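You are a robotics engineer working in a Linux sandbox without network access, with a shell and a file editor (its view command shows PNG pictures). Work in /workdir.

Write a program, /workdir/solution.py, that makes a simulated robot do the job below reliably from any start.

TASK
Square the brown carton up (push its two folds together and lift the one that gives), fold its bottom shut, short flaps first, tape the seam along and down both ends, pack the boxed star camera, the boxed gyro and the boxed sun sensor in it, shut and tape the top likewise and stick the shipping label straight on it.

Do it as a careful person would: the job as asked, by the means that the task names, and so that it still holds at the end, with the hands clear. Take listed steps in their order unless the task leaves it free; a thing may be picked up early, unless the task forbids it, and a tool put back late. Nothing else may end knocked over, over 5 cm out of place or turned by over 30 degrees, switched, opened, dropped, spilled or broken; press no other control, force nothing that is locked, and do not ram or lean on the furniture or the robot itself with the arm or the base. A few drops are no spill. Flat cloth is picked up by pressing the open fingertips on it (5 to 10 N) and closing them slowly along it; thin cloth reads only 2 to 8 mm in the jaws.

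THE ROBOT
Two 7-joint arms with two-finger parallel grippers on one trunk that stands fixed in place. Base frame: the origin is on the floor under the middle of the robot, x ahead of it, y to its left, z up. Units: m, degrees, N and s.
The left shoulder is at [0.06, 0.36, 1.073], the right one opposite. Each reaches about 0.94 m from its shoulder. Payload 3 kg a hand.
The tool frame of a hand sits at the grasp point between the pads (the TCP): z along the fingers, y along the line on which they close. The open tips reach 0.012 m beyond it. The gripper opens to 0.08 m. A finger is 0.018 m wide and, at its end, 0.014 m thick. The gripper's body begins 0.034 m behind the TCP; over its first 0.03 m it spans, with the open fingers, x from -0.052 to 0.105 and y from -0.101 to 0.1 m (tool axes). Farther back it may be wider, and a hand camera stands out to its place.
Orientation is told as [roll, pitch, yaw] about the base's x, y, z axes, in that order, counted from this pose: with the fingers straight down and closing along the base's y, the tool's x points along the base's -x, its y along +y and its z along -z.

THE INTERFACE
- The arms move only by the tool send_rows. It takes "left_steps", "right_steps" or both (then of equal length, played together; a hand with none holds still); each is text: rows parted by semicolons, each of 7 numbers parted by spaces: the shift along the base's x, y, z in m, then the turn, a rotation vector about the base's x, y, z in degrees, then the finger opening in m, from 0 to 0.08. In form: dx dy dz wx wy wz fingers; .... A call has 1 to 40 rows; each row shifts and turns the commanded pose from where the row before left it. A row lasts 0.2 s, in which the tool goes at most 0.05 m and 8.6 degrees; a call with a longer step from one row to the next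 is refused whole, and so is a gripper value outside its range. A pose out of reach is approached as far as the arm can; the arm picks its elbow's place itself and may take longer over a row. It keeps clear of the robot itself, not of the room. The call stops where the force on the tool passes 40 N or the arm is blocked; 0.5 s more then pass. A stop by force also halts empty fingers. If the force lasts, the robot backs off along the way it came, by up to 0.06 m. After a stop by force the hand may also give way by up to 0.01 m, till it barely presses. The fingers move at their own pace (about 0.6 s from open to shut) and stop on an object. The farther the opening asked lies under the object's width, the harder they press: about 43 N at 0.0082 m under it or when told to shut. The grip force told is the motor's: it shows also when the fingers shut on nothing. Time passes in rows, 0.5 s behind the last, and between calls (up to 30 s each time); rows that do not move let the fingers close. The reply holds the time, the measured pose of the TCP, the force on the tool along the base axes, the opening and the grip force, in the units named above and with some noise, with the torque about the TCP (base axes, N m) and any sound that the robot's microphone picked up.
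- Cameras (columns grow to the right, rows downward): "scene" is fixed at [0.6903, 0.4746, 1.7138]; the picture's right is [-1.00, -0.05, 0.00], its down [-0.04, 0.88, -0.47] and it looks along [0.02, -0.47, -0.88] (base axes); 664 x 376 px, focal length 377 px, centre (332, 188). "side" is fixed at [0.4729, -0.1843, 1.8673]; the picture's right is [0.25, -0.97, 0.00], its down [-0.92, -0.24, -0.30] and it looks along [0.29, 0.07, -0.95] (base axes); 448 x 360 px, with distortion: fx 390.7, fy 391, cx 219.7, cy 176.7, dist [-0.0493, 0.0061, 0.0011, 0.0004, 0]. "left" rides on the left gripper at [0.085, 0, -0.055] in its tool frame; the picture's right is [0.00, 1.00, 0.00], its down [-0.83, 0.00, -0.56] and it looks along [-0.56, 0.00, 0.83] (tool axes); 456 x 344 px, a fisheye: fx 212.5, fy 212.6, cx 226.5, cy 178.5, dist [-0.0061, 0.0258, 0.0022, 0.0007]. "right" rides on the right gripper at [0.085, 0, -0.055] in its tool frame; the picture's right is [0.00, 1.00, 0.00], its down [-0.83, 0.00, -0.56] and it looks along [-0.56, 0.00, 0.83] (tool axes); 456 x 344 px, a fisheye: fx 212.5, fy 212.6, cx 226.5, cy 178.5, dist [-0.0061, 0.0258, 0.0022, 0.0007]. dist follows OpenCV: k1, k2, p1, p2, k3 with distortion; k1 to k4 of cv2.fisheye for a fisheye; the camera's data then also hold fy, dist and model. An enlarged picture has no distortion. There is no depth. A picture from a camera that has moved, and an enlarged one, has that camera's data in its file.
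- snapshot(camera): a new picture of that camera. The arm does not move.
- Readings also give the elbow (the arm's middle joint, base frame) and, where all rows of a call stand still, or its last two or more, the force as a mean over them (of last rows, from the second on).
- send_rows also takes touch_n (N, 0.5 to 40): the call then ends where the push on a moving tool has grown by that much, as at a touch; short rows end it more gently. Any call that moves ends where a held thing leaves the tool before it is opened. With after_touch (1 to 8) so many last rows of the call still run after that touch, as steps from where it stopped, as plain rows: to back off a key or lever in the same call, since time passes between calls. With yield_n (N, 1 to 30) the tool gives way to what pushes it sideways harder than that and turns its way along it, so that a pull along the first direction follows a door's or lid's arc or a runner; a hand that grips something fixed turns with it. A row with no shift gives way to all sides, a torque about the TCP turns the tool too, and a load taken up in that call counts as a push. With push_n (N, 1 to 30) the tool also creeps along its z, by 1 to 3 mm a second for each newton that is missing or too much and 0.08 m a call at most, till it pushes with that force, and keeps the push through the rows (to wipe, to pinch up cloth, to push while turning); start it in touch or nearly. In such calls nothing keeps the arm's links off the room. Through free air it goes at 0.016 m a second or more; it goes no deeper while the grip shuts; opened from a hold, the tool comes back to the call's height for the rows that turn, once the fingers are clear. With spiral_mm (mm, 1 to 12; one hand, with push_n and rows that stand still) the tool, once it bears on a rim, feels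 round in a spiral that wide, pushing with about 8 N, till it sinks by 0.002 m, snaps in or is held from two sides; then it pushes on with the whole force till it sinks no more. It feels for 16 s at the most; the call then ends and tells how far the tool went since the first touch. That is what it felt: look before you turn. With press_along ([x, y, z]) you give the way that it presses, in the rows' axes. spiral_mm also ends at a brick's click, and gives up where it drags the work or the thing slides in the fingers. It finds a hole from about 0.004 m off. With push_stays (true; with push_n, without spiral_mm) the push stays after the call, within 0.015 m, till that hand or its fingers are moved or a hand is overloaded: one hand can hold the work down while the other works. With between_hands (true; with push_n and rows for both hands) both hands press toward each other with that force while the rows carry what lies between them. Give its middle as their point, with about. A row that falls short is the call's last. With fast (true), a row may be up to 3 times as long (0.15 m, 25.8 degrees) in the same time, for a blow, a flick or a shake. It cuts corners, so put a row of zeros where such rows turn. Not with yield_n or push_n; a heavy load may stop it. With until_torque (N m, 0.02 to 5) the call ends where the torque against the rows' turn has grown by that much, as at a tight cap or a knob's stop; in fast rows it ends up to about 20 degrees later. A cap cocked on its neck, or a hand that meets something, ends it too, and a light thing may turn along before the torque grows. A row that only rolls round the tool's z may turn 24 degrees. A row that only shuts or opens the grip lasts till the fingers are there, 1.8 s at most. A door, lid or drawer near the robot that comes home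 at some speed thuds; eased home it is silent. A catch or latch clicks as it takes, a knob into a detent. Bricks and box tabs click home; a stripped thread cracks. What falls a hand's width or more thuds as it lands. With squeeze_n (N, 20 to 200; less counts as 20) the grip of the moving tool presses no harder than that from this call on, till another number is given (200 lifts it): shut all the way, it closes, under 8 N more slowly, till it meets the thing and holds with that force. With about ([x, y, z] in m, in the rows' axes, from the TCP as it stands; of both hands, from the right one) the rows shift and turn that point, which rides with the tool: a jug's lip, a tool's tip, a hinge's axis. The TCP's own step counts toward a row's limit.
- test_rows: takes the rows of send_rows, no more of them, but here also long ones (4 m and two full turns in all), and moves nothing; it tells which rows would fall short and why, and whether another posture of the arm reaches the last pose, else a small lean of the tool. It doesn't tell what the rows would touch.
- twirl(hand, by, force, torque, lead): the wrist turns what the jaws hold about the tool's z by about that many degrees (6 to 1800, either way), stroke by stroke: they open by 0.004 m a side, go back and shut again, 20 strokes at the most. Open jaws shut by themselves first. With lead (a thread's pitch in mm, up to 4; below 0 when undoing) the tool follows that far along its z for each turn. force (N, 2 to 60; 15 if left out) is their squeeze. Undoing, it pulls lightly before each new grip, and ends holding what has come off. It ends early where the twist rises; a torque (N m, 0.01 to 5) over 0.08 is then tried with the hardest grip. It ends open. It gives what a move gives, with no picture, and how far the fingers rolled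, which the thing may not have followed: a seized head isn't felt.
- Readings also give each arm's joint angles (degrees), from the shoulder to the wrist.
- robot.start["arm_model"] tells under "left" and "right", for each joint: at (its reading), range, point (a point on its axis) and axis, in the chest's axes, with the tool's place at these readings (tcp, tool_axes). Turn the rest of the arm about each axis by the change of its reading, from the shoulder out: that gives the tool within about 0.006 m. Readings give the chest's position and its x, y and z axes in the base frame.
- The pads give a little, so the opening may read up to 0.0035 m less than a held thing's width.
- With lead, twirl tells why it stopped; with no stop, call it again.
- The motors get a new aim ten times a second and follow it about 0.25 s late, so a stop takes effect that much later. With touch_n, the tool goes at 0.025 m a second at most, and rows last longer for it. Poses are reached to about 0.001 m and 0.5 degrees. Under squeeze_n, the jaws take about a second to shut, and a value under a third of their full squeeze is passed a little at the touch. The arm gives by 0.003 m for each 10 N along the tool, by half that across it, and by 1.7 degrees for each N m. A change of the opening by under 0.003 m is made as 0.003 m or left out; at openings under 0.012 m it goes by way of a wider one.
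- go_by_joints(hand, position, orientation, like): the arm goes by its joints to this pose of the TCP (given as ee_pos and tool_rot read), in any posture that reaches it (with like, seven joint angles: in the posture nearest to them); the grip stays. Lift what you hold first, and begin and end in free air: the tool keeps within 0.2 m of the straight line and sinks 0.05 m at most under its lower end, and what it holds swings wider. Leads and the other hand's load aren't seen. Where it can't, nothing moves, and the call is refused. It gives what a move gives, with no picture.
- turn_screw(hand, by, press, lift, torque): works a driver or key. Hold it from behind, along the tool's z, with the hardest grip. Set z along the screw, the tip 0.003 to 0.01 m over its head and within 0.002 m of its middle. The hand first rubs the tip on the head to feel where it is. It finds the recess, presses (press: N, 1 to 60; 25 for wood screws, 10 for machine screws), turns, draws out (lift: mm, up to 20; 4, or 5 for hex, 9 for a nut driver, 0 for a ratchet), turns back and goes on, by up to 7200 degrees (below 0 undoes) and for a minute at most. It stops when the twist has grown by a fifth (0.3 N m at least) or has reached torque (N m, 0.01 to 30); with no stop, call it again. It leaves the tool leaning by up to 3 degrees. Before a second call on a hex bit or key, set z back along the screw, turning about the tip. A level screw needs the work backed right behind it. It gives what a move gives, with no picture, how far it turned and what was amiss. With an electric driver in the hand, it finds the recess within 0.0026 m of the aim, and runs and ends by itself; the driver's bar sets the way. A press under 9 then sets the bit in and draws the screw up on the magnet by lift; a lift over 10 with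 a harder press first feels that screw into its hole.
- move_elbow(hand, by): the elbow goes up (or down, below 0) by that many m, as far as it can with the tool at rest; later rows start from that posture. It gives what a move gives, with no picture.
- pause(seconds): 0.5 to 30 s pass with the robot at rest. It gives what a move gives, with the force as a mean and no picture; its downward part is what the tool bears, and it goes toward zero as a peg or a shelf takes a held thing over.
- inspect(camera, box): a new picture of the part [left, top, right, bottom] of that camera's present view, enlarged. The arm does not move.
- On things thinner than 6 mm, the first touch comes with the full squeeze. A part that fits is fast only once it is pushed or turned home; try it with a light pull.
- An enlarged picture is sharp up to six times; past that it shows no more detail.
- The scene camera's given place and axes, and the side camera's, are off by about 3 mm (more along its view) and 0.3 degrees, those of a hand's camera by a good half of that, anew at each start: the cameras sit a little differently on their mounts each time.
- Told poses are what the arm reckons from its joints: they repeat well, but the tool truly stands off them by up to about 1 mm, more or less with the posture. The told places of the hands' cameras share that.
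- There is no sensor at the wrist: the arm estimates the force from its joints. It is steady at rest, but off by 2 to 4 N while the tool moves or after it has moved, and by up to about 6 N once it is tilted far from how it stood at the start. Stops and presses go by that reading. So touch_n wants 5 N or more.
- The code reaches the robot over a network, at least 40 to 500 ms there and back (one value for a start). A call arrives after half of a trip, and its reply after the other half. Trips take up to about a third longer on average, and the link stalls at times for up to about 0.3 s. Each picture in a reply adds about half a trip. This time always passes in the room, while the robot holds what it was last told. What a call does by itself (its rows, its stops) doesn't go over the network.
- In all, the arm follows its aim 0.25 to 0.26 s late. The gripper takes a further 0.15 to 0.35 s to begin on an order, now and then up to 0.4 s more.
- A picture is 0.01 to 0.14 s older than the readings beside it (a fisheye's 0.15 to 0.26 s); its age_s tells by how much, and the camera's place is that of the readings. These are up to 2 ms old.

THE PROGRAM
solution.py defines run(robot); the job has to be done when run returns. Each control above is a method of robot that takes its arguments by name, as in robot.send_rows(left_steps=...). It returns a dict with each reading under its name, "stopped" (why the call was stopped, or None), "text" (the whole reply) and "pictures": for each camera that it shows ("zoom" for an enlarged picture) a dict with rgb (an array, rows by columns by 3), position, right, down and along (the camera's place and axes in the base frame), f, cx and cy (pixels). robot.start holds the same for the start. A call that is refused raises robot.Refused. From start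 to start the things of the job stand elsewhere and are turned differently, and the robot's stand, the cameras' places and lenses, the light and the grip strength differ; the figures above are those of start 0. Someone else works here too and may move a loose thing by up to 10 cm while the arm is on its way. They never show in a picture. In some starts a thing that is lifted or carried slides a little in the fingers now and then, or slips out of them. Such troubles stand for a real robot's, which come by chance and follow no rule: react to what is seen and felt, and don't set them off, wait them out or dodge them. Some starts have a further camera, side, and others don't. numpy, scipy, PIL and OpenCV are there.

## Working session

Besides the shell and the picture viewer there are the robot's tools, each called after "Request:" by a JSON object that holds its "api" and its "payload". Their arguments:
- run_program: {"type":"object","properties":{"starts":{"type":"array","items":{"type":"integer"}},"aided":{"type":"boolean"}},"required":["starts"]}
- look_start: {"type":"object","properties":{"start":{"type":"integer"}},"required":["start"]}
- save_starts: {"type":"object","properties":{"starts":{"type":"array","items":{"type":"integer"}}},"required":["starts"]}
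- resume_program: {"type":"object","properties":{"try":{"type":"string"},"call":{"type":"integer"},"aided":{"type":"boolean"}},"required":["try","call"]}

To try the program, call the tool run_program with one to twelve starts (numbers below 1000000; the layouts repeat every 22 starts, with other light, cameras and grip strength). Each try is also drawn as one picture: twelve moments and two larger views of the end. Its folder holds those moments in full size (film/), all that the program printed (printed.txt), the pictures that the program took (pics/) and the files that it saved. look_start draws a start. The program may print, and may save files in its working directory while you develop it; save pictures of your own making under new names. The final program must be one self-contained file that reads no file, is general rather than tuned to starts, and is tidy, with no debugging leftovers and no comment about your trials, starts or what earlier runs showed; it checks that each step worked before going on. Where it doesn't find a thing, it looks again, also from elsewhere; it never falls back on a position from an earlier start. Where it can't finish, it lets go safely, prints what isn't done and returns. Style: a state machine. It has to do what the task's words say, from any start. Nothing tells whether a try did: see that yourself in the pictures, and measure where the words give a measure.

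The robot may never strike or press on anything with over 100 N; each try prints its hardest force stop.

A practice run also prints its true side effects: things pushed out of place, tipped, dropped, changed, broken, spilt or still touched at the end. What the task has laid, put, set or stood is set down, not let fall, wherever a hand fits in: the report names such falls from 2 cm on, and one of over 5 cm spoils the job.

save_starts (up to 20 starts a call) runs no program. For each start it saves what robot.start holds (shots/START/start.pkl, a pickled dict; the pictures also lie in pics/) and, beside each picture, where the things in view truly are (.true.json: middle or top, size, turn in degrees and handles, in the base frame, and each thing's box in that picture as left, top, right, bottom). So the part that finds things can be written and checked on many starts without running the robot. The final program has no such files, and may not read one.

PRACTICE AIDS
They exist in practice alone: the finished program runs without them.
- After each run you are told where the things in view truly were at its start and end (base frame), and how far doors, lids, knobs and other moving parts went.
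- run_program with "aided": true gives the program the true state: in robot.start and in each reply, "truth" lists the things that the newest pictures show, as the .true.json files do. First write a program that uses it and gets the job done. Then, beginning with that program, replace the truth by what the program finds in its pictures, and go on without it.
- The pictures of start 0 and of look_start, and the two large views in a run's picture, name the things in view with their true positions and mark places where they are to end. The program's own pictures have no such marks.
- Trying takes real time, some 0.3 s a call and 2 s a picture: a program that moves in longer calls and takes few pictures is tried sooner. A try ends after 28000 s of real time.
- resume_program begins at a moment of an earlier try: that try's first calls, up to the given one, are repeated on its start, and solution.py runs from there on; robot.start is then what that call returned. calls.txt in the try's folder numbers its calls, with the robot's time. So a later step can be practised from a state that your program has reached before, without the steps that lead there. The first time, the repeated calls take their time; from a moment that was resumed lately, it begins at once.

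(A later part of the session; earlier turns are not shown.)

```bash
cd /workdir && cat src/6_job.py | sed -n 1,470p
```

```text
# ---------------------------------------------------------------- the job

Grasp = namedtuple("Grasp", "name hand place pose")

SURVEY_PLACES = [{"left": vec(0.67, 0.27, 1.1), "right": vec(0.67, -0.22, 1.1)},
                 {"left": vec(0.62, 0.45, 1.15), "right": vec(0.62, -0.45, 1.15)},
                 {"left": vec(0.72, 0.15, 1.12), "right": vec(0.72, -0.15, 1.12)}]
WATCH_EYES = [{"left": vec(-0.12, 0.3, 0.44), "right": vec(-0.12, -0.3, 0.44)},
              {"left": vec(0.04, 0.34, 0.42), "right": vec(0.04, -0.34, 0.42)}]
CLOSE_EYES = [vec(-0.12, 0.2, 0.25), vec(-0.1, -0.06, 0.28)]
TAPE_EYES = {"left": vec(-0.25, 0.2, 0.16), "right": vec(0.16, -0.24, 0.12)}


def moved(a, b, period=360):
    return np.linalg.norm(a[:2] - b[:2]) > 0.012 or abs(wrap(a[2] - b[2], period)) > 8


def is_small(slip, shift, turn):
    return np.hypot(*slip[:2]) < shift and abs(slip[2]) < turn


class Job:
    """Each state is a method that returns the name of the next one. After a trouble, recover leads back to the work."""

    ATTEMPTS = defaultdict(lambda: 8, set_right=16)
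    RESUMED_AT = {"square_up": "check_squared", "tip_over": "check_tipped", "lay_label": "check_laid"}

    def __init__(self, robot):
        self.body = Body(robot)
        self.state, self.interrupted, self.visits = "survey", None, Counter()
        self.to_do = ["squaring", "bottom", *PACKING, "top", "label"]
        self.places, self.edges, self.fallen = {}, {}, set()
        self.form, self.carton = "flat", None
        self.work_y = self.tape_y = self.upend_y = self.gun_home = self.gun_rest = self.grasp = self.handle = None

    def run(self):
        while self.state != "done":
            self.step()

    def step(self):
        stage = self.state, self.form, len(self.to_do)
        self.visits[stage] += 1
        state = self.state if self.visits[stage] <= self.ATTEMPTS[self.state] else "finish"
        try:
            self.state = getattr(self, state)()
        except (Trouble, self.body.robot.Refused) as trouble:
            print(f"{state}: {trouble}")
            self.visits[stage] += 2 * isinstance(trouble, Knock)
            if state not in ("recover", "set_right"):
                self.interrupted = self.RESUMED_AT.get(state, state)
            self.state = "recover"

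    # ------------------------------------------------------------ looking

    def blocks(self, *names):
        return [b for name in names if name in self.places for b in MODELS[name].blocks(self.places[name])]

    def carton_blocks(self):
        return [] if self.carton is None else MODELS[self.form].blocks(self.carton)

    def obstacles(self, *but):
        return self.blocks(*(name for name in self.places if name not in but)) + self.carton_blocks()

    def travel(self, goals, like=None):
        self.body.travel(goals, self.obstacles(), like)

    def look_from(self, goals, carton=None):
        obstacles = self.blocks(*self.places) + (carton or self.carton_blocks())
        self.body.travel({hand: self.body.arms[hand].drawn_in(goal) for hand, goal in goals.items()}, obstacles)
        for hand in goals:
            self.body.keep_posture(hand)
        return self.body.look(*goals)

    def in_front(self, name):
        """What may hide a thing. The flat carton is too low to hide a loose one."""
        others = ("tape gun", "label feeder") if name in LOOSE_THINGS else LOOSE_THINGS
        hiding = self.blocks(*(other for other in others if other != name))
        return hiding + (self.carton_blocks() if self.form != "flat" or name == "leaflet" else [])

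    def decoys(self, name):
        """What has the same colour as a fallen thing."""
        return self.blocks("leaflet") + self.carton_blocks() if name in self.fallen and name not in BOXES else []

    def search(self, *names):
        """Look over the whole table for these things, from further places while one is missing."""
        missing = list(names)
        for places in SURVEY_PLACES:
            pictures = self.look_from({hand: Pose(place, FINGERS_DOWN, OPEN) for hand, place in places.items()})
            for name in list(missing):
                x = (find_fallen if name in self.fallen else find)(name, pictures, self.in_front(name), self.decoys(name))
                if x is not None and name == "flat":
                    self.carton = x
                elif x is not None:
                    self.places[name] = x
                if x is not None:
                    missing.remove(name)
            if set(missing) <= {"leaflet"}:
                return pictures
        raise Trouble("cannot find the " + " and the ".join(missing).replace("flat", "carton"))

    def still_there(self, name, pictures):
        """Fit a loose thing anew in close pictures; tell whether it was where it had been."""
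        before = self.places[name]
        x = find(name, pictures, self.in_front(name), near=[before])
        if x is None:
            self.search(name)
            return False
        self.places[name] = x
        return not moved(before, x, 180 if name in BOXES else 360)

    def fit_carton(self, pictures, form, x, wide=False):
        guesses = [x] + ([np.r_[x[:4], 20, 20, x[6:]], np.r_[x[:6], 10, 10]] if form in RIM else [])
        if wide:
            changes = [(*shift, 0) for shift in itertools.product((-0.06, 0, 0.06), repeat=2)]
            guesses = [x + np.r_[change, np.zeros(len(x) - 3)] for change in changes + [(0, 0, a) for a in (-60, -30, 30, 60)]]
        return find(form, pictures, self.blocks("tape gun", "label feeder"), self.blocks("leaflet"), guesses)

    def see_carton(self, *options):
        """Look at the carton and note how it stands: as it was last seen, or as one of these (form, parameters)."""
        options = [(form, np.array(x, float)) for form, x in options] or [(self.form, self.carton)]
        foot = placed(options[0][1])[0]
        for eyes in WATCH_EYES:
            goals = {hand: looking(foot + eye, foot + UP * 0.1) for hand, eye in eyes.items()}
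            pictures = self.look_from(goals, MODELS[options[0][0]].blocks(options[0][1]))
            for wide, (form, x) in itertools.product((False, True), options):
                found = self.fit_carton(pictures, form, x, wide)
                if found is not None:
                    self.form, self.carton = form, found
                    return pictures
        raise Trouble("the carton does not stand as it should")

    def rim(self, above=0.0):
        return placed(self.carton, RIM[self.form] + above)

    # ------------------------------------------------------------ picking up and setting down

    def take(self, name, hand, way, pose, width):
        """Come down on a thing by this way, grip it and lift it a little. It is then held as if gripped at the pose."""
        body = self.body
        body.move(solo(hand, way[0]))
        if body.move(solo(hand, *way[1:]), speed=0.06, spin=20, touch=10):
            raise Trouble(f"the fingers have met something on their way to the {name}")
        body.set_grip(hand, 0.0)
        picture, = body.look(hand)
        if abs(body.pose(hand).grip - width) > 0.005 or not lies_at(name, self.places[name], picture):
            raise Trouble(f"the fingers missed the {name}")
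        blocks = self.blocks(name)
        body.load[hand] = (skin(blocks, 0.03) - pose.p) @ pose.R
        self.grasp = Grasp(name, hand, self.places.pop(name), pose)
        body.move(solo(hand, shifted(body.aim[hand], UP * 0.025)), speed=0.08)
        return picture

    def set_down(self, pose, opening, above=0.03):
        """Lower the thing in the hand until it stands, which should be at this pose of the hand, and let go."""
        body, hand = self.body, self.grasp.hand
        body.move(solo(hand, shifted(pose, UP * above)), speed=0.1)
        body.move(solo(hand, shifted(pose, UP * -0.008)), touch=6)
        if body.pose(hand).p[2] > pose.p[2] + above - 0.005:
            raise Trouble(f"the {self.grasp.name} has met something")
        body.let_go(hand, opening)
        self.grasp = None

    def put_on_table(self, x, pose):
        name, hand = self.grasp[:2]
        self.travel({hand: shifted(pose, UP * 0.045)})
        slip = self.gun_slip() if name == "tape gun" else None
        self.set_down(pose if slip is None else making_up_for(pose, slip), pose.grip, 0.04)
        self.places[name] = x
        self.body.move(solo(hand, shifted(self.body.aim[hand], UP * 0.09)), speed=0.15)

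    def reach_for_gun(self):
        for _ in range(3):
            above = shifted(gun_grip(self.places["tape gun"], 0.05), vec(0.02, 0, 0.16))
            self.travel({"right": self.body.arms["right"].drawn_in(above, 0.006)})
            if self.still_there("tape gun", self.body.look("right")):
                return
        raise Trouble("the tape gun keeps moving")

    def take_gun(self):
        if not self.still_there("tape gun", self.body.look("right")):
            raise Trouble("the tape gun has been moved")
        x = self.places["tape gun"]
        pose = gun_grip(x, 0.05)
        self.gun_home = self.gun_places()[0]
        picture = self.take("tape gun", "right", [shifted(pose, UP * 0.045), pose], pose, 0.022)
        self.handle = Outline(picture, pose, "red", gun_blocks(x)[0])

    def gun_slip(self):
        """How the gun has slid and turned between the pads since it was gripped; None if far."""
        slip = self.handle.slip(*self.body.look("right"))
        return np.zeros(3) if slip is not None and is_small(slip, 0.004, 2.5) else slip

    def way_cost(self, hand, way, obstacles):
        """How tight and how far away these poses are; infinite where the hand has no room or reach."""
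        overreach = max(map(self.body.arms[hand].overreach, way))
        if overreach > 0.006:
            return np.inf
        points = hand_points(way)
        room = min(clearance(points, obstacles), points[:, 2].min() - TABLE + 0.004)
        return 400 * max(0, 0.015 - room) + 80 * max(0, overreach + 0.02) if room > 0.005 else np.inf

    def way_strain(self, hand, way, obstacles):
        """How awkward the arm's posture is in the last of these poses; infinite where it has none."""
        arm = self.body.arms[hand]
        q = arm.posture(way[-1])
        if q is None or arm.follow(q, [shifted(way[-1], UP * 0.09)]) is None or arm.link_clearance(q, obstacles) < 0:
            return np.inf
        return arm.strain(q)

    def best_way(self, options, obstacles):
        """Of these (choice, hand, poses, unease), the choice with the most room and the easiest posture, if any."""
        costs = [unease + self.way_cost(hand, way, obstacles) for _, hand, way, unease in options]
        best, least = None, np.inf
        for i in np.argsort(costs)[:30]:
            choice, hand, way, _ = options[i]
            if costs[i] < least and (cost := costs[i] + self.way_strain(hand, way, obstacles)) < least:
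                best, least = choice, cost
        return best

    def best_grip(self, name, grips, obstacles):
        x = self.places[name]
        return self.best_way([(grip, grip.hand, grip.way(name, x), grip.unease(name, x)) for grip in grips], obstacles)

    def take_box(self, name, grips):
        """Pick a box up by the best of these grips, and return that grip; None if none will do."""
        for _ in range(3):
            grip = self.best_grip(name, grips, self.obstacles(name))
            if grip is None:
                return None
            self.travel({OTHER[grip.hand]: self.parked(OTHER[grip.hand])})
            self.travel({grip.hand: shifted(grip.way(name, self.places[name])[-1], UP * 0.09)})
            if self.still_there(name, self.body.look(grip.hand)):
                x = self.places[name]
                self.take(name, grip.hand, grip.way(name, x), grip.pose(name, x), grip.width(name, x))
                return grip
        raise Trouble(f"the {name} keeps moving")

    def parked(self, hand):
        """The hand's present pose if that is high up on its own side, else one that is."""
        aim = self.body.aim[hand]
        if aim.p[2] > 1.04 and SIDE[hand] * aim.p[1] > 0.36:
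            return aim
        return Pose(vec(0.55, SIDE[hand] * 0.42, 1.1), FINGERS_DOWN, OPEN)

    def move_box_aside(self, name, needed):
        """Set a box down where it is clear of the needed room and easy to pick up; draw it nearer if it cannot be gripped."""
        grip = self.take_box(name, moving_grips(name, self.places[name]))
        if grip is None:
            return self.draw_box(name)
        self.put_box_down(grip, self.grasp.place[3], needed)

    def put_box_down(self, grip, stance, needed):
        name, here = self.grasp.name, self.body.aim[grip.hand].p
        obstacles, options = self.obstacles(), []
        for x, y in itertools.product(np.arange(0.58, 0.79, 0.04), np.arange(min(self.edges[grip.hand] - 0.045, 0.59), 0.2, -0.035)):
            spot = vec(x, y * SIDE[grip.hand], 0, stance, TABLE)
            footprint = turning_room(spot)[:2 * len(CIRCLE)]
            room = min(clearance(footprint, obstacles) - 0.02, np.linalg.norm(needed - placed(spot)[0] - UP * 0.02, axis=1).min() - 0.07)
            options.append((min(room, 0.02) - 0.03 * np.linalg.norm(spot[:2] - here[:2]), spot))
        now = heading(self.body.aim[grip.hand].R[:, 0]) - grip.turn

        def easy(hold):
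            way = hold.hand, hold.way(name, spot), obstacles
            return self.way_cost(*way) < leeway and self.way_strain(*way) < 3 + leeway

        for leeway, (_, spot) in itertools.product((1, 5), sorted(options, key=lambda option: -option[0])[:20]):
            for turn in sorted(range(0, 360, 45), key=lambda turn: abs(wrap(turn - now))):
                spot[2] = turn
                if easy(grip) and any(map(easy, packing_grips(name) if stance == FLAT else tumbling_grips(name, spot))):
                    return self.put_on_table(spot, grip.pose(name, spot))
        raise Trouble(f"there is no room for the {name}")

    # ------------------------------------------------------------ states: getting ready

    def survey(self):
        pictures = self.search(*LOOSE_THINGS, "flat", "leaflet")
        self.edges = {hand: table_reach(p, SIDE[hand], self.obstacles()) for hand, p in zip(HANDS, pictures)}
        return "make_room"

    def choose_spots(self):
        """Where to work on the carton and where to tape it, clear of the feeder and of the gun's own place."""
        feeder = self.blocks("label feeder")
        self.work_y, self.upend_y = (
            max(np.arange(-0.06, 0.021, 0.01), key=lambda y: min(clearance(room + LEFT * y, feeder), 0.02) + 0.05 * y)
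            for room in (squaring_room(0), upending_room(0)))
        home = self.gun_places()[0]
        gun = np.vstack([hand_points([gun_grip(home, 0.05)]), skin(gun_blocks(home), 0.03)])

        def room_at(y):
            x = vec(TAPE_X, y, TAPE_TURN, 0, 90, 90, 90, 90)
            carton, far_hand = standing_blocks("top", x), hand_points([taping_pose(*placed(x, RIM["top"]), -0.14, -0.05, 12)])
            return min(clearance(gun, carton), clearance(skin(feeder), carton) - 0.08, clearance(far_hand, self.blocks("leaflet")),
                       0.03) - 0.05 * abs(y + 0.03)

        self.tape_y = max(np.arange(-0.05, 0.031, 0.01), key=room_at)

    def work_room(self):
        room = [upending_room(self.upend_y), turning_room((TAPE_X, self.tape_y, 0)), turning_room(PACKING_PLACE)]
        if self.form == "flat":
            room += [squaring_room(self.work_y), sliding_room(self.carton, self.work_y)]
        return np.vstack(room)

    def needed_room(self):
        return np.vstack([self.work_room()] + [self.gun_room(x) for x in self.gun_places()])

    def gun_places(self):
        """Where the gun belongs and where it lies."""
        return [x for x in (self.gun_home, self.places["tape gun"]) if x is not None]

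    @staticmethod
    def gun_room(x):
        return np.vstack([skin(gun_blocks(x), 0.03), low_points(solo("right", gun_grip(x, 0.05)))])

    def gun_spot(self):
        """The nearest place for the gun that is out of the work's way, if possible without moving a box."""
        gun, arm = self.places["tape gun"], self.body.arms["right"]
        room = self.work_room()
        room = room[room[:, 1] < self.work_y - 0.1]
        if clearance(room, gun_blocks(gun)) > 0.008:
            return gun

        def cost(x):
            points = self.gun_room(x)
            return np.linalg.norm(x[:2] - gun[:2]) + sum(0.15 for name in BOXES if clearance(points, self.blocks(name)) < 0.012)

        spots = [vec(x, y, turn, FLAT) for x in np.arange(0.68, 0.81, 0.03) for y in np.arange(0.075 - self.edges["right"], gun[1], 0.02)
                 for turn in {0, gun[2]}]
        for x in sorted(spots, key=cost):
            if clearance(room, gun_blocks(x)) > 0.02 and arm.posture(shifted(gun_grip(x, 0.05), UP * 0.16)) is not None:
                return x
        raise Trouble("there is no room to work")

    def better_moved_now(self, name):
        """Whether a box can be gripped now, but not for packing once the carton stands open."""
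        later = self.blocks(*self.places.keys() - {name}) + standing_blocks("top", vec(*PACKING_PLACE, 0, 0, 0, -35, -35))
        return (self.best_grip(name, packing_grips(name), later) is None
                and self.best_grip(name, moving_grips(name, self.places[name]), self.obstacles(name)) is not None)

    def make_room(self):
        """Move one thing that is in the work's way: first the boxes, then the gun."""
        self.choose_spots()
        gun_spot = self.gun_rest = self.gun_spot()
        needed = np.vstack([self.needed_room(), self.gun_room(gun_spot)])
        work = np.vstack([self.work_room(), self.gun_room(gun_spot)])
        for name in BOXES:
            if clearance(work, self.blocks(name)) < 0.008 or self.better_moved_now(name):
                self.move_box_aside(name, needed)
                return "make_room"
        if gun_spot is self.places["tape gun"]:
            return "square_up"
        self.reach_for_gun()
        self.take_gun()
        self.put_on_table(gun_spot, gun_grip(gun_spot, 0.05))
        return "make_room"

    # ------------------------------------------------------------ states: the carton

    def square_up(self):
        body, before = self.body, self.carton

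        def from_now(stages):
            return [stage._replace(opening=max(stage.opening, before[3])) for stage in stages]

        sliding, opening = from_now(SLIDING), from_now(OPENING)
        self.travel(both_shifted(squaring_step(before, self.work_y, sliding[0]), up=0.14))
        x = self.fit_carton(body.look(*HANDS), self.form, before)
        if x is None or moved(before, x):
            return "survey" if self.form == "flat" else "check_squared"
        x = self.carton = (before + x) / 2
        steps = [squaring_step(x, self.work_y, stage) for stage in sliding]
        body.move([both_shifted(steps[0], up=0.012)], speed=0.15)
        body.move(steps[:2], speed=0.025)
        body.move(squaring_steps(x, self.work_y, sliding[1:5]), speed=0.1)
        body.move(steps[5:], speed=0.02, dwell=1)
        if self.form == "flat" and body.force("left")[1] - body.force("right")[1] < 12:
            raise Trouble("the hands do not feel the carton's folds")
        body.move(squaring_steps(x, self.work_y, opening), speed=0.06, dwell=5)
        body.persist(squaring_steps(x, self.work_y, EASING), speed=0.08)
        body.move([both_shifted(body.aim, up=0.04, outward=0.025)])
        return "check_squared"

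    def check_squared(self):
        self.see_carton(("lying", (WORK_X, self.work_y, 0, 78)), ("lying", (WORK_X, self.work_y, 0, 25)),
                        ("lying", self.carton))
        if self.carton[3] < 8:
            self.form, self.carton[3] = "flat", 2
            return "survey"
        if self.carton[3] < 60:
            return "square_up"
        self.tick_off("squaring")
        return "tip_over"

    def tip_over(self):
        body, tip = self.body, tipping(self.form, self.carton, self.work_y if self.form == "lying" else self.upend_y)
        beside = tipping_step(tip, 0, 0.018)
        self.travel(both_shifted(beside, up=0.1, outward=0.02))
        body.move([beside], speed=0.15)
        body.move([tipping_step(tip, 0, -0.007)], speed=0.03, dwell=1)
        if body.force("left")[1] - body.force("right")[1] < 10:
            raise Trouble("the hands do not feel the carton's walls")
        arc = [tipping_step(tip, share, -0.007, tip.height) for share in np.linspace(0, 1, 7)]
        body.persist(arc + [tipping_step(tip, 1, -0.007, lift=0.008)], speed=0.1, spin=30)
        body.move([tipping_step(tip, 1, -0.007)], speed=0.02)
        body.move([tipping_step(tip, 1, 0.02)], speed=0.05)
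        body.move([both_shifted(body.aim, up=0.1, outward=0.04)])
        return "check_tipped"

    def check_tipped(self):
        before = self.form
        self.see_carton({"lying": ("bottom", (WORK_X, self.work_y, 0, 0, 0, 0, 0, 0)),
                         "bottom": ("on end", (WORK_X + 0.01, self.upend_y, 0)),
                         "on end": ("top", (WORK_X + 0.01, self.upend_y, 90, 0, 0, 0, 0, 0))}[before], (before, self.carton))
        if self.form in (before, "on end"):
            return "tip_over"
        return "fold_short_flaps" if self.form == "bottom" else "spread_flaps"

    def fold_short_flaps(self):
        body, step = self.body, partial(short_flap_step, *self.rim())
        self.travel(both_shifted(step(0, 0.045, 30, 0.04), up=0.07))
        down = [step(angle, 0.045, 30) for angle in range(60, 91, 15)] + [
            step(*stage) for stage in ((105, 0.045, 25), (120, 0.045, 17), (135, 0.044, 10), (150, 0.042, 3), (166, 0.04, 0))]
        body.move([step(0, 0.045, 30, 0.02)] + [step(angle, 0.045, 30) for angle in range(0, 60, 15)], speed=0.08)
        body.move(down, speed=0.06, dwell=20)
        body.move(down[::-1], speed=0.08)
        body.move([both_shifted(body.aim, up=0.1, outward=0.1)])
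        self.carton[4:6] = 90
        self.see_carton()
        if min(self.carton[4:6]) < 60:
            raise Trouble("a short flap has sprung back")
        return "turn_for_taping"

    def drag(self, hand, short, to):
        """Pinch a flap and draw the carton to another place and turn."""
        body, x = self.body, self.carton
        angle, grip = (x[4], 0.04) if short else (np.clip(x[7], -15, 5), OPEN)
        way = [flap_pinch(placed(at, RIM[self.form])[0], at[2], short, angle, 0.0) for at in np.linspace(x[:3], to, 9)]
        self.travel({OTHER[hand]: self.parked(OTHER[hand])})
        self.travel({hand: shifted(way[0], way[0].R[:, 2] * -0.06, grip)})
        body.move(solo(hand, gripping(way[0], grip)), speed=0.1)
        body.set_grip(hand, 0.0)
        body.move(solo(hand, *way), speed=0.1)
        body.set_grip(hand, grip)
        body.move(solo(hand, shifted(way[-1], way[-1].R[:, 2] * -0.06, grip)))
        self.see_carton((self.form, (*to, *x[3:])))
        if np.linalg.norm(self.carton[:2] - to[:2]) > 0.015 or abs(self.carton[2] - to[2]) > 4:
            raise Trouble("the carton has not followed the hand")

    def turn_for_taping(self):
        self.drag("right", False, vec(TAPE_X, self.tape_y, TAPE_TURN))
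        return "fold_long_flaps"

    def fold_long_flaps(self):
        body, step = self.body, partial(long_flap_step, *self.rim())
        first = min(*self.carton[6:8], 0)
        tilt = 30 - 0.7 * first
        self.travel(both_shifted(step(first, 0.06, tilt, 0.03), up=0.07))
        body.move([step(first, 0.06, tilt, 0.015)], speed=0.12)
        inward = [step(first * 0.55, 0.06, 30 - 0.42 * first)] + [step(angle, 0.05, 30 + max(0, angle - 15) / 6) for angle in (0, 15, 30, 45)]
        down = [step(angle, 0.05, 40) for angle in (60, 75, 90, 97)]
        body.move(inward + down, speed=0.05, dwell=25)
        body.move(down[::-1] + [step(45, 0.05, 40), step(30, 0.05, 40)], speed=0.08)
        self.carton[6:8] = 52
        self.see_carton()
        if min(self.carton[6:8]) < 38:
            raise Trouble("a long flap has sprung back")
        return "tape"

    def raise_gun(self, pose):
```

```bash
cd /workdir && cat src/6_job.py | sed -n 470,910p
```

```text
    def raise_gun(self, pose):
        """Pick the gun up and hold it ready for taping; tell how it has slipped on the way."""
        self.take_gun()
        self.travel({"right": pose})
        self.body.keep_posture("right", TAPE_POSTURE)
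        slip = self.gun_slip()
        if slip is None or not is_small(slip, 0.004, 7):
            raise Trouble("the tape gun has slid in the fingers")
        return slip

    def tape(self):
        body, (top, M) = self.body, self.rim(SHUT)
        across, seam = M[:, 0], M[:, 1]

        def beside_seam(up, out=0.0):
            return touching(top + across * (0.055 + out) + seam * 0.032 + UP * up, UP, leaning(across, -40), OPEN)

        def roll(hold, *stations, **how):
            touched = body.move([{"left": hold, "right": making_up_for(taping_pose(top, M, *at), slip)} for at in stations], **how)
            if body.pose("right").grip > 0.027:
                raise Trouble("the tape gun has caught on the carton")
            return touched

        def feel_wall(hold, station, touch):
            roll(hold, station, touch=touch)
            held = slipped(body.pose("right"), slip)
            return (held.p + held.R @ GUN_ROLLER - top) @ seam

        self.reach_for_gun()
        body.keep_posture("right", GUN_POSTURE)
        hold, shut = shutting(top, M, 90, 0.007), [shutting(top, M, angle) for angle in (38, 50, 58, 66, 74, 82, 90)]
        self.travel({"left": shifted(shutting(top, M, 45), UP * 0.08)})
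        body.move(solo("left", shut[0]))
        body.move(solo("left", *shut, hold), speed=0.017, dwell=2)
        try:
            slip = self.raise_gun(taping_pose(top - across * 0.16, M, -0.15, -0.01, 12))
        except Trouble:
            body.move(solo("left", *shut[::-1]), speed=0.03)
            raise
        roll(hold, (-0.147, -0.05, 12), (-0.14, -0.05, 12), speed=0.15)
        wall = min(feel_wall(hold, (-0.112, -0.05, 12), 5), -0.12)
        roll(hold, (wall + 0.006, -0.05, 12), speed=0.02, dwell=2)
        roll(hold, (wall + 0.006, -0.016, 12), speed=0.03)
        roll(hold, (wall - 0.003, -0.008, 12), (wall - 0.003, 0.008, 12), (wall + 0.006, 0.015, 12), speed=0.03)
        roll(hold, (-0.104, 0.014, 12), (-0.1, 0.003, 12), speed=0.02)
        roll(hold, (0, 0.003, 5), speed=0.05)
        body.move(solo("left", shifted(hold, UP * 0.045), shifted(hold, UP * 0.055 + across * 0.12), beside_seam(0.05, 0.05), beside_seam(0.01)))
        hold = beside_seam(-0.009)
        roll(hold, (0, 0.003, 5), speed=0.02)
        roll(hold, (0.05, 0.002, -25), (0.085, 0.001, -55), (0.104, 0, -70), speed=0.08, spin=35)
        roll(hold, (0.114, 0.011, -74), (0.128, 0.008, -78), (0.135, -0.003, -82), (0.134, -0.014, -85), speed=0.03)
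        wall = np.clip(feel_wall(hold, (0.105, -0.014, -85), 6), 0.115, 0.124)
        roll(hold, (wall - 0.006, -0.014, -85), speed=0.02, dwell=1)
        roll(hold, (wall - 0.006, -0.055, -85), speed=0.03)
        roll(hold, (wall - 0.004, -0.055, -45), speed=0.1, spin=25)
        for angle in range(-35, -22, 4):
            roll(hold, (wall - 0.001, -0.055, angle), speed=0.05, dwell=1)
            if "snap" in body.heard:
                break
        roll(hold, (0.16, -0.048, -35), speed=0.06)
        body.move([{"left": beside_seam(0.03), "right": taping_pose(top - across * 0.14, M, 0.16, -0.03, -35)},
                   {"left": beside_seam(0.09, 0.15), "right": taping_pose(top - across * 0.17, M, 0.04, -0.03, -45)}], speed=0.2)
        self.carton[4:8] = 90
        return "put_gun_back"

    def put_gun_back(self):
        spot = self.gun_home if self.form == "top" else self.gun_rest
        if not self.grasp and moved(self.places["tape gun"], spot):
            self.reach_for_gun()
            self.take_gun()
        if self.grasp:
            self.put_on_table(spot, gun_grip(spot, 0.05))
        return "check_tape"

    def check_tape(self):
        pictures = self.see_carton()
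        top = self.rim(SHUT)[0]
        pictures += self.look_from({hand: looking(top + eye, top - UP * 0.03) for hand, eye in TAPE_EYES.items()})
        far_end, seam, near_end = taped_shares(pictures, *self.rim(SHUT))
        if seam < 0.65 or min(far_end, near_end) < 0.8:
            return "tape"
        self.tick_off(self.form)
        return "tip_over" if self.form == "bottom" else "take_label"

    def spread_flaps(self):
        """Bend the long flaps outward, to make room for the hand."""
        body, step = self.body, partial(long_flap_step, *self.rim(), inside=True)
        first = max(*self.carton[6:8], 0)
        self.travel(both_shifted(step(first, 0.055, 20, 0.016), up=0.045))
        body.move([step(first, 0.055, 20, 0.016)], speed=0.08)
        body.move([step(angle, 0.055, 20) for angle in (-20, -40, -55, -65)], speed=0.04, dwell=20)
        body.move([step(-45, 0.055, 20), step(-30, 0.06, 20)], speed=0.06)
        body.move([both_shifted(body.aim, up=0.06)])
        self.carton[6:8] = -35
        self.see_carton()
        if max(self.carton[6:8]) > -22:
            raise Trouble("a long flap has sprung back")
        return "turn_for_packing"

    # ------------------------------------------------------------ states: packing

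    def turn_for_packing(self):
        self.drag("left", True, PACKING_PLACE)
        return "pack"

    def packed_place(self, name):
        way, (rim, M) = PACKING[name], self.rim()
        return vec(*(rim + M[:, 0] * way.across)[:2], self.carton[2] + 90 * way.long_grip, FLAT, FLOOR + way.floor)

    def pack(self):
        body, name = self.body, self.to_do[0]
        grip = self.take_box(name, packing_grips(name))
        if grip is None:
            self.move_box_aside(name, self.needed_room())
            return "pack"
        way = PACKING[name]
        pose = box_grip(name, self.packed_place(name), -self.rim()[1][:, 0], way.lean, way.overhang, 0.0)
        self.travel({grip.hand: raised(pose, 0.975)})
        body.move(solo(grip.hand, shifted(pose, UP * 0.1)), speed=0.15)
        self.set_down(pose, OPEN if way.long_grip else 0.07)
        body.move(solo(grip.hand, raised(body.aim[grip.hand], 0.975)), speed=0.12)
        self.see_packed(name, body.look(grip.hand))
        return self.after_packing(name)

    def after_packing(self, name):
        self.tick_off(name)
        if name == "gyro":
            return "push_gyro_to_wall"
        self.see_carton()
        return "pack" if self.to_do[0] in BOXES else "fold_short_flaps"

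    def see_packed(self, name, pictures):
        if find(name, pictures, near=[self.packed_place(name)]) is None:
            raise Trouble(f"the {name} is not seen in the carton")

    def is_in_carton(self, name):
        rim, M = self.rim()
        picture, = self.look_from({"left": looking(rim + vec(-0.05, 0.02, 0.28), rim), "right": self.parked("right")})[:1]
        return any(np.all(np.abs((np.r_[spot, 0] - rim) @ M)[:2] < (HALF_WIDTH, HALF_LENGTH))
                   for spot in picture.spots(BOXES[name].colour, 0.05, 6e-4))

    def push_gyro_to_wall(self):
        body, hand, (rim, M) = self.body, "right", self.rim()
        foot = vec(*rim[:2], FLOOR + 0.036)

        def at(back, up=0.0):
            return Pose(foot - M[:, 0] * back + UP * up, leaning(-M[:, 0], min(17 + 400 * back, 35)), 0.02)

        self.travel({"left": self.parked("left")})
        self.travel({hand: at(0.047, 0.18)})
        body.move(solo(hand, at(0.047, 0.05)), speed=0.15)
        if not body.move(solo(hand, at(0.047)), touch=10):
            body.move(solo(hand, at(0.008)), speed=0.03)
        body.move(solo(hand, at(0.03, 0.01), at(0.03, 0.18)), speed=0.12)
        self.see_packed("gyro", body.look(hand))
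        self.see_carton()
        return "pack"

    # ------------------------------------------------------------ states: the label

    def take_label(self):
        body, feeder = self.body, self.places["label feeder"]
        label = placed(feeder, FEEDER_TOP)[0]
        self.travel({"right": self.parked("right")})
        if not self.still_there("label feeder", self.look_from({"left": looking(label + vec(-0.14, 0, 0.2), label)})):
            return "take_label"
        at = partial(peeling, self.places["label feeder"])
        self.travel({"left": at(0.075, 0.03, 0.03)}, PINCH_POSTURE)
        body.move(solo("left", at(0.06, 0.003, 0.03)), speed=0.1)
        body.move(solo("left", at(0.018, 0.003, 0.03), at(0.0195, 0.016, 0.03)), speed=0.04)
        body.set_grip("left", 0.0)
        body.load["left"] = (label_corners(*placed(feeder, FEEDER_TOP)) - body.aim["left"].p) @ body.aim["left"].R
        body.move(solo("left", at(0.06, 0.02, 0.0), at(0.12, 0.075, 0.0, 38)), speed=0.05)
        return "lay_label"

    def label_slip(self):
        """How the label, whose far end lies on the carton, has slid in the fingers; None if it is not in them."""
        shape = partial(held_label_shape, self.body.pose("left"))
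        seen = fit(self.body.look(*HANDS), shape, [(0, 0, turn, 20, 48) for turn in (0, -15, 15)], (0.004, 0.004, 4, 4, 4))
        return seen.x[:3] if seen.match > 0.6 and is_small(seen.x, 0.03, 45) else None

    def lay_label(self):
        """Lay the label's far end on the carton, set it straight, and hold it down while the fingers let go."""
        body, x, slip = self.body, label_on(np.r_[self.carton, LABEL_PLACE]), np.zeros(3)

        def at(*stage, **how):
            return making_up_for(laying(x, *stage, **how), slip)

        self.travel({"right": shifted(pressing(x, 0.07, 0.07, -35), LEFT * -0.05)})
        body.move(solo("left", raised(body.aim["left"], at(48, 38, 0.04).p[2]), at(48, 38, 0.04)), speed=0.15)
        for tries_left in (2, 1, 0):
            body.move(solo("left", at(48, 38, 0.005), at(30, 43), at(14, 48)), speed=0.03, spin=15)
            seen = self.label_slip()
            if seen is None or is_small(seen - slip, 0.012, 4) or not tries_left:
                break
            body.move(solo("left", at(30, 43), at(48, 38, 0.03)), speed=0.05, spin=20)
            slip = seen
            body.move(solo("left", at(48, 38, 0.03)), speed=0.05, spin=20)
        body.move(solo("right", pressing(x, 0.036, 0.03, -35)), speed=0.1)
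        body.move(solo("right", pressing(x, 0.036, -0.006, -35)), speed=0.03, dwell=3)
        body.let_go("left", 0.014)
        body.move(solo("left", at(14, 48, grip=0.02, back=0.03)), speed=0.02)
        body.move(solo("left", at(14, 48, grip=0.02, back=0.08)), speed=0.08)
        body.move(solo("right", pressing(x, 0.036, 0.06, -35)), speed=0.1)
        return "check_laid"

    def check_laid(self):
        if self.body.holds("left"):
            self.see_carton()
            return "lay_label"
        self.see_carton(("top", self.carton[:8]), ("labelled", np.r_[self.carton[:8], LABEL_PLACE]))
        return "press_label" if self.form == "labelled" else "take_label"

    def press_label(self):
        body, x = self.body, label_on(self.carton)
        self.travel({"left": self.parked("left")})
        self.travel({"right": pressing(x, 0.036, 0.04)})
        for along in (0.036, 0, -0.038):
            body.move(solo("right", pressing(x, along, 0.024)), speed=0.1)
            body.move(solo("right", pressing(x, along, -0.006)), speed=0.03, dwell=5)
            body.move(solo("right", pressing(x, along, 0.024)), speed=0.06)
        return "check_label"

    def check_label(self):
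        self.see_carton()
        if np.all(np.abs(self.carton[8:]) < (HALF_WIDTH - LABEL_HALF_WIDTH + 0.005, HALF_LENGTH - 1.5 * LABEL_THIRD, 8)):
            self.tick_off("label")
        else:
            print("The label sticks askew or over an edge.")
        return "finish"

    # ------------------------------------------------------------ states: after a trouble, and at the end

    def tick_off(self, step):
        self.to_do = [other for other in self.to_do if other != step]

    def free_hands(self):
        """Draw the hands back, and set a box or the gun down where it was taken from, unless it is lost."""
        body, grasp = self.body, self.grasp
        if grasp and body.pose(grasp.hand).grip < 0.012:
            body.let_go(grasp.hand, 0.0)
            self.fallen.add(grasp.name)
            self.grasp = None
        body.back_off()
        if self.grasp:
            self.travel({OTHER[grasp.hand]: self.parked(OTHER[grasp.hand])})
            self.put_on_table(grasp.place, grasp.pose)

    def recover(self):
        """Free the hands and see where things are now."""
        self.free_hands()
        if self.form == "flat" and self.interrupted != "check_squared":
            self.interrupted = "survey"
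        elif not self.interrupted.startswith("check"):
            self.see_carton()
        name = self.to_do[0]
        if self.interrupted == "pack" and name in BOXES and name not in self.places and self.is_in_carton(name):
            self.fallen.discard(name)
            self.interrupted = self.after_packing(name)
        self.search("tape gun", *(name for name in BOXES if name in self.to_do))
        if self.edges and not self.gun_is_handy(self.places["tape gun"]):
            self.fallen.add("tape gun")
        return "set_right"

    def set_right(self):
        """Take one step toward having a fallen thing lie flat and within reach; with none left, go on with the work."""
        if not self.fallen:
            return self.interrupted
        name = min(self.fallen)
        x = self.examine(name)
        if x[3] == FLAT and (name in BOXES or self.gun_is_handy(x)):
            self.fallen.remove(name)
        elif name in BOXES:
            self.tumble(name)
        elif not (x[3] == UPSIDE_DOWN and self.flip_gun(x) or x[3] >= ON_ROLL and self.topple_gun(x)):
            self.draw_gun(x)
        return "set_right"

    def examine(self, name):
        """Look at a fallen thing from two sides, to tell how it lies."""
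        at = placed(self.places[name], TABLE + 0.03)[0]
        hand = "left" if at[1] > 0.05 else "right"
        self.travel({OTHER[hand]: self.parked(OTHER[hand])})
        pictures = [self.look_from({hand: looking(at + eye * (1, SIDE[hand], 1), at)})[0] for eye in CLOSE_EYES]
        x = find_fallen(name, pictures, self.in_front(name), self.decoys(name))
        if x is None:
            raise Trouble(f"cannot tell how the {name} lies")
        self.places[name] = x
        return x

    def tumble(self, name):
        """Tip a box on by a quarter turn, or else bring it where there is room for that."""
        grips, needed = tumbling_grips(name, self.places[name]), self.needed_room()
        grip = self.take_box(name, grips)
        if grip is None:
            return self.move_box_aside(name, needed)
        if self.grasp.place[3] == ON_SIDE:
            return self.put_box_down(grips[grip], ON_END, needed)
        self.put_box_down(grips[grip], FLAT, needed)

    def gun_is_handy(self, x):
        way = "right", [shifted(gun_grip(x, 0.05), UP * 0.005)], self.obstacles("tape gun")
        return self.way_cost(*way) < np.inf and self.way_strain(*way) < 10

    def gun_fits(self, x, room):
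        """Whether the gun would lie safely on the table at x, this far from other things."""
        points = skin(gun_blocks(x), 0.04)
        return (gun_top(x)[0] > 0.61 and x[0] > 0.6 and points[:, 1].min() > -0.03 - self.edges["right"]
                and x[1] > 0.08 - self.edges["right"] and clearance(points, self.obstacles("tape gun")) > room)

    def approach(self, name, ways):
        """Bring a hand over the best of these (hand, poses) to touch a thing, and return it; None if none will do."""
        obstacles = self.obstacles(name) + ([] if name in BOXES else gun_blade(self.places[name]))
        choice = self.best_way([((hand, way), hand, way, 1 + way[0].R[2, 2]) for hand, way in ways], obstacles)
        if choice:
            hand, way = choice
            self.travel({OTHER[hand]: self.parked(OTHER[hand])})
            self.travel({hand: self.body.arms[hand].lifted(way[0], way[0].p[2] + 0.06)})
        return choice

    def draw(self, name, hands, tops, is_good):
        """Press the fingertips on a thing at one of these points, and draw it to the nearest good place."""
        body, x, others = self.body, self.places[name], self.obstacles(name)
        points = skin(self.blocks(name), 0.04)
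        room = min(clearance(points, others), 0.015) - 0.005
        shifts = [vec(a, b, 0) for a, b in itertools.product(np.arange(-0.36, 0.37, 0.03), repeat=2) if np.hypot(a, b) > 0.04]
        for shift in sorted(shifts, key=np.linalg.norm):
            there = np.r_[x[:3] + shift, x[3:]]
            if all(clearance(points + shift * share, others) > room for share in np.linspace(1, 0.1, 10)) and is_good(there):
                break
        else:
            raise Trouble(f"there is no room to draw the {name} nearer")
        presses = [touching(top, UP, leaning(rot_z(turn)[:, 0], lean), 0.015)
                   for top in tops for turn in range(-75, 76, 15) for lean in range(0, 61, 15)]
        choice = self.approach(name, [(hand, [press, shifted(press, shift)]) for hand in hands for press in presses])
        if choice is None:
            raise Trouble(f"the {name} is out of reach")
        hand, (press, _) = choice
        body.move(solo(hand, shifted(press, UP * 0.025)), speed=0.1)
        if body.move(solo(hand, shifted(press, UP * -0.015)), touch=8):
            pressed = shifted(body.aim[hand], UP * -0.002)
            body.move(solo(hand, pressed, shifted(pressed, shift)), speed=0.06)
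        body.move(solo(hand, shifted(body.aim[hand], UP * 0.07)), speed=0.12)
        self.places[name] = there

    def draw_box(self, name):
        x, others = self.examine(name), self.obstacles(name)
        grips = [grip for grip in moving_grips(name, x) if grip.unease(name, x) < 1.1]

        def is_good(there):
            return (there[0] > 0.58 and 0.05 - self.edges["right"] < there[1] < self.edges["left"] - 0.05
                    and any(self.way_cost(grip.hand, grip.way(name, there), others) < 1 for grip in grips))

        size = box_size(name, x)
        middle, M = placed(x, TABLE + size[2])
        self.draw(name, HANDS, [middle + M @ ((size / 2 - 0.011) * (i, j, 0)) for i in (-1, 0, 1) for j in (-1, 0, 1)], is_good)

    def draw_gun(self, x):
        def is_good(there):
            lying = toppled(there) if x[3] >= ON_ROLL else there
            hold, overreach = (handle_end(lying, 1, 0), 0.02) if x[3] == UPSIDE_DOWN else (gun_grip(lying, 0.05), -0.02)
            return (self.body.arms["right"].overreach(hold) < overreach and self.gun_fits(there, 0.03)
                    and self.gun_fits(lying, 0.03) and clearance(hand_points([hold]), self.obstacles("tape gun")) > 0.02)

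        self.draw("tape gun", ["right"], [gun_top(x), *(gun_top(x) + CIRCLE[::3] * 0.035 if x[3] < ON_ROLL else ())], is_good)

    def topple_gun(self, x):
        """Ease a gun that stands on edge over on its side plate; tell whether there was room for that."""
        push = -gun_frame(x)[1][:, 2]
        starts = [Pose(gun_top(x) - push * 0.06 - UP * 0.008, leaning(np.cross(push, UP) * side, lean), 0.0)
                  for side in (-1, 1) for lean in range(-30, 31, 10)]
        ways = [("right", [start, shifted(start, push * 0.1)]) for start in starts]
        choice = self.gun_fits(toppled(x), 0.01) and self.approach("tape gun", ways)
        if choice:
            hand, (start, end) = choice
            self.body.move(solo(hand, start), speed=0.08)
            self.body.move(solo(hand, end, shifted(end, UP * 0.05)), speed=0.03)
            self.places["tape gun"] = toppled(x)
        return bool(choice)

    def flip_plan(self, x, side, lean):
        """A place to lay the gun down once it hangs from this grip on its handle's end, and the poses that lead there."""
        arm, others, grip = self.body.arms["right"], self.obstacles("tape gun"), handle_end(x, side, lean)
        hanging = arm.drawn_in(Pose(grip.p + UP * 0.33, leaning(rot_z(x[2])[:, 0] * side), 0.0), -0.01)
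        spots = [vec(a, b, turn, FLAT) for a in np.arange(0.64, 0.81, 0.04) for b in np.arange(-0.6, -0.2, 0.04)
                 for turn in range(-180, 180, 30) if abs(wrap(turn - x[2] - 180)) < 100]
        spots.sort(key=lambda spot: np.linalg.norm(spot[:2] - self.gun_rest[:2]) + abs(spot[2]) / 500)
        for spot in itertools.islice((s for s in spots if self.gun_fits(s, 0.03) and self.gun_is_handy(s)), 8):
            down = [laying_down(spot, -side, slope) for slope in range(75, -1, -15)]
            way = [hanging, Pose(down[0].p + UP * 0.05, leaning(rot_z(spot[2])[:, 0] * -side), 0.0), shifted(down[0], UP * 0.05), *down]
            column = np.vstack([np.linspace(way[0].p, way[1].p, 8) - UP * below for below in (0.1, 0.15, 0.2)])
            if clearance(column, others) > 0.06 and arm.follow(arm.posture(grip), way) is not None:
                return spot, way
        return None

    def flip_gun(self, x):
        """Let an upturned gun hang from its handle's end and lay it down the other way; tell whether that could be tried."""
        body, obstacles = self.body, self.obstacles("tape gun") + gun_blocks(x)[1:]
        for side in sorted((-1, 1), key=lambda side: side * cos(x[2])):
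            lean = self.best_way([(lean, "right", [handle_end(x, side, lean)], abs(lean) / 20) for lean in range(-30, 31, 10)], obstacles)
            if lean is not None and (plan := self.flip_plan(x, side, lean)):
                break
        else:
            return False
        grip, (spot, way) = handle_end(x, side, lean), plan
        self.travel({"right": shifted(grip, UP * 0.07)})
        body.move(solo("right", shifted(grip, UP * 0.04)), speed=0.1)
        body.move(solo("right", grip), touch=10)
        body.move(solo("right", gripping(body.aim["right"], 0.0)), dwell=6, squeeze=20)
        if abs(body.pose("right").grip - 0.023) > 0.005:
            raise Trouble("the fingers missed the tape gun")
        body.move(solo("right", way[0]), speed=0.1, dwell=3, squeeze=20)
        body.move(solo("right", way[0]), dwell=2)
        body.move(solo("right", *way[1:]), speed=0.1, spin=30)
        body.set_grip("right", 0.05)
        body.move(solo("right", shifted(body.aim["right"], UP * 0.08)), speed=0.12)
        self.places["tape gun"] = spot
        return True

    def finish(self):
        for _ in range(3):
            try:
                self.free_hands()
                if self.body.holds("left"):
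                    self.travel({"left": laying(label_on(np.r_[self.carton, LABEL_PLACE]), 48, 38, 0.01)})
                    self.body.let_go("left", 0.03)
                self.travel({hand: self.parked(hand) for hand in HANDS})
                break
            except (Trouble, self.body.robot.Refused) as trouble:
                print(f"finish: {trouble}")
        if self.to_do:
            print("Not done:", ", ".join(self.to_do))
        return "done"


def run(robot):
    Job(robot).run()
```

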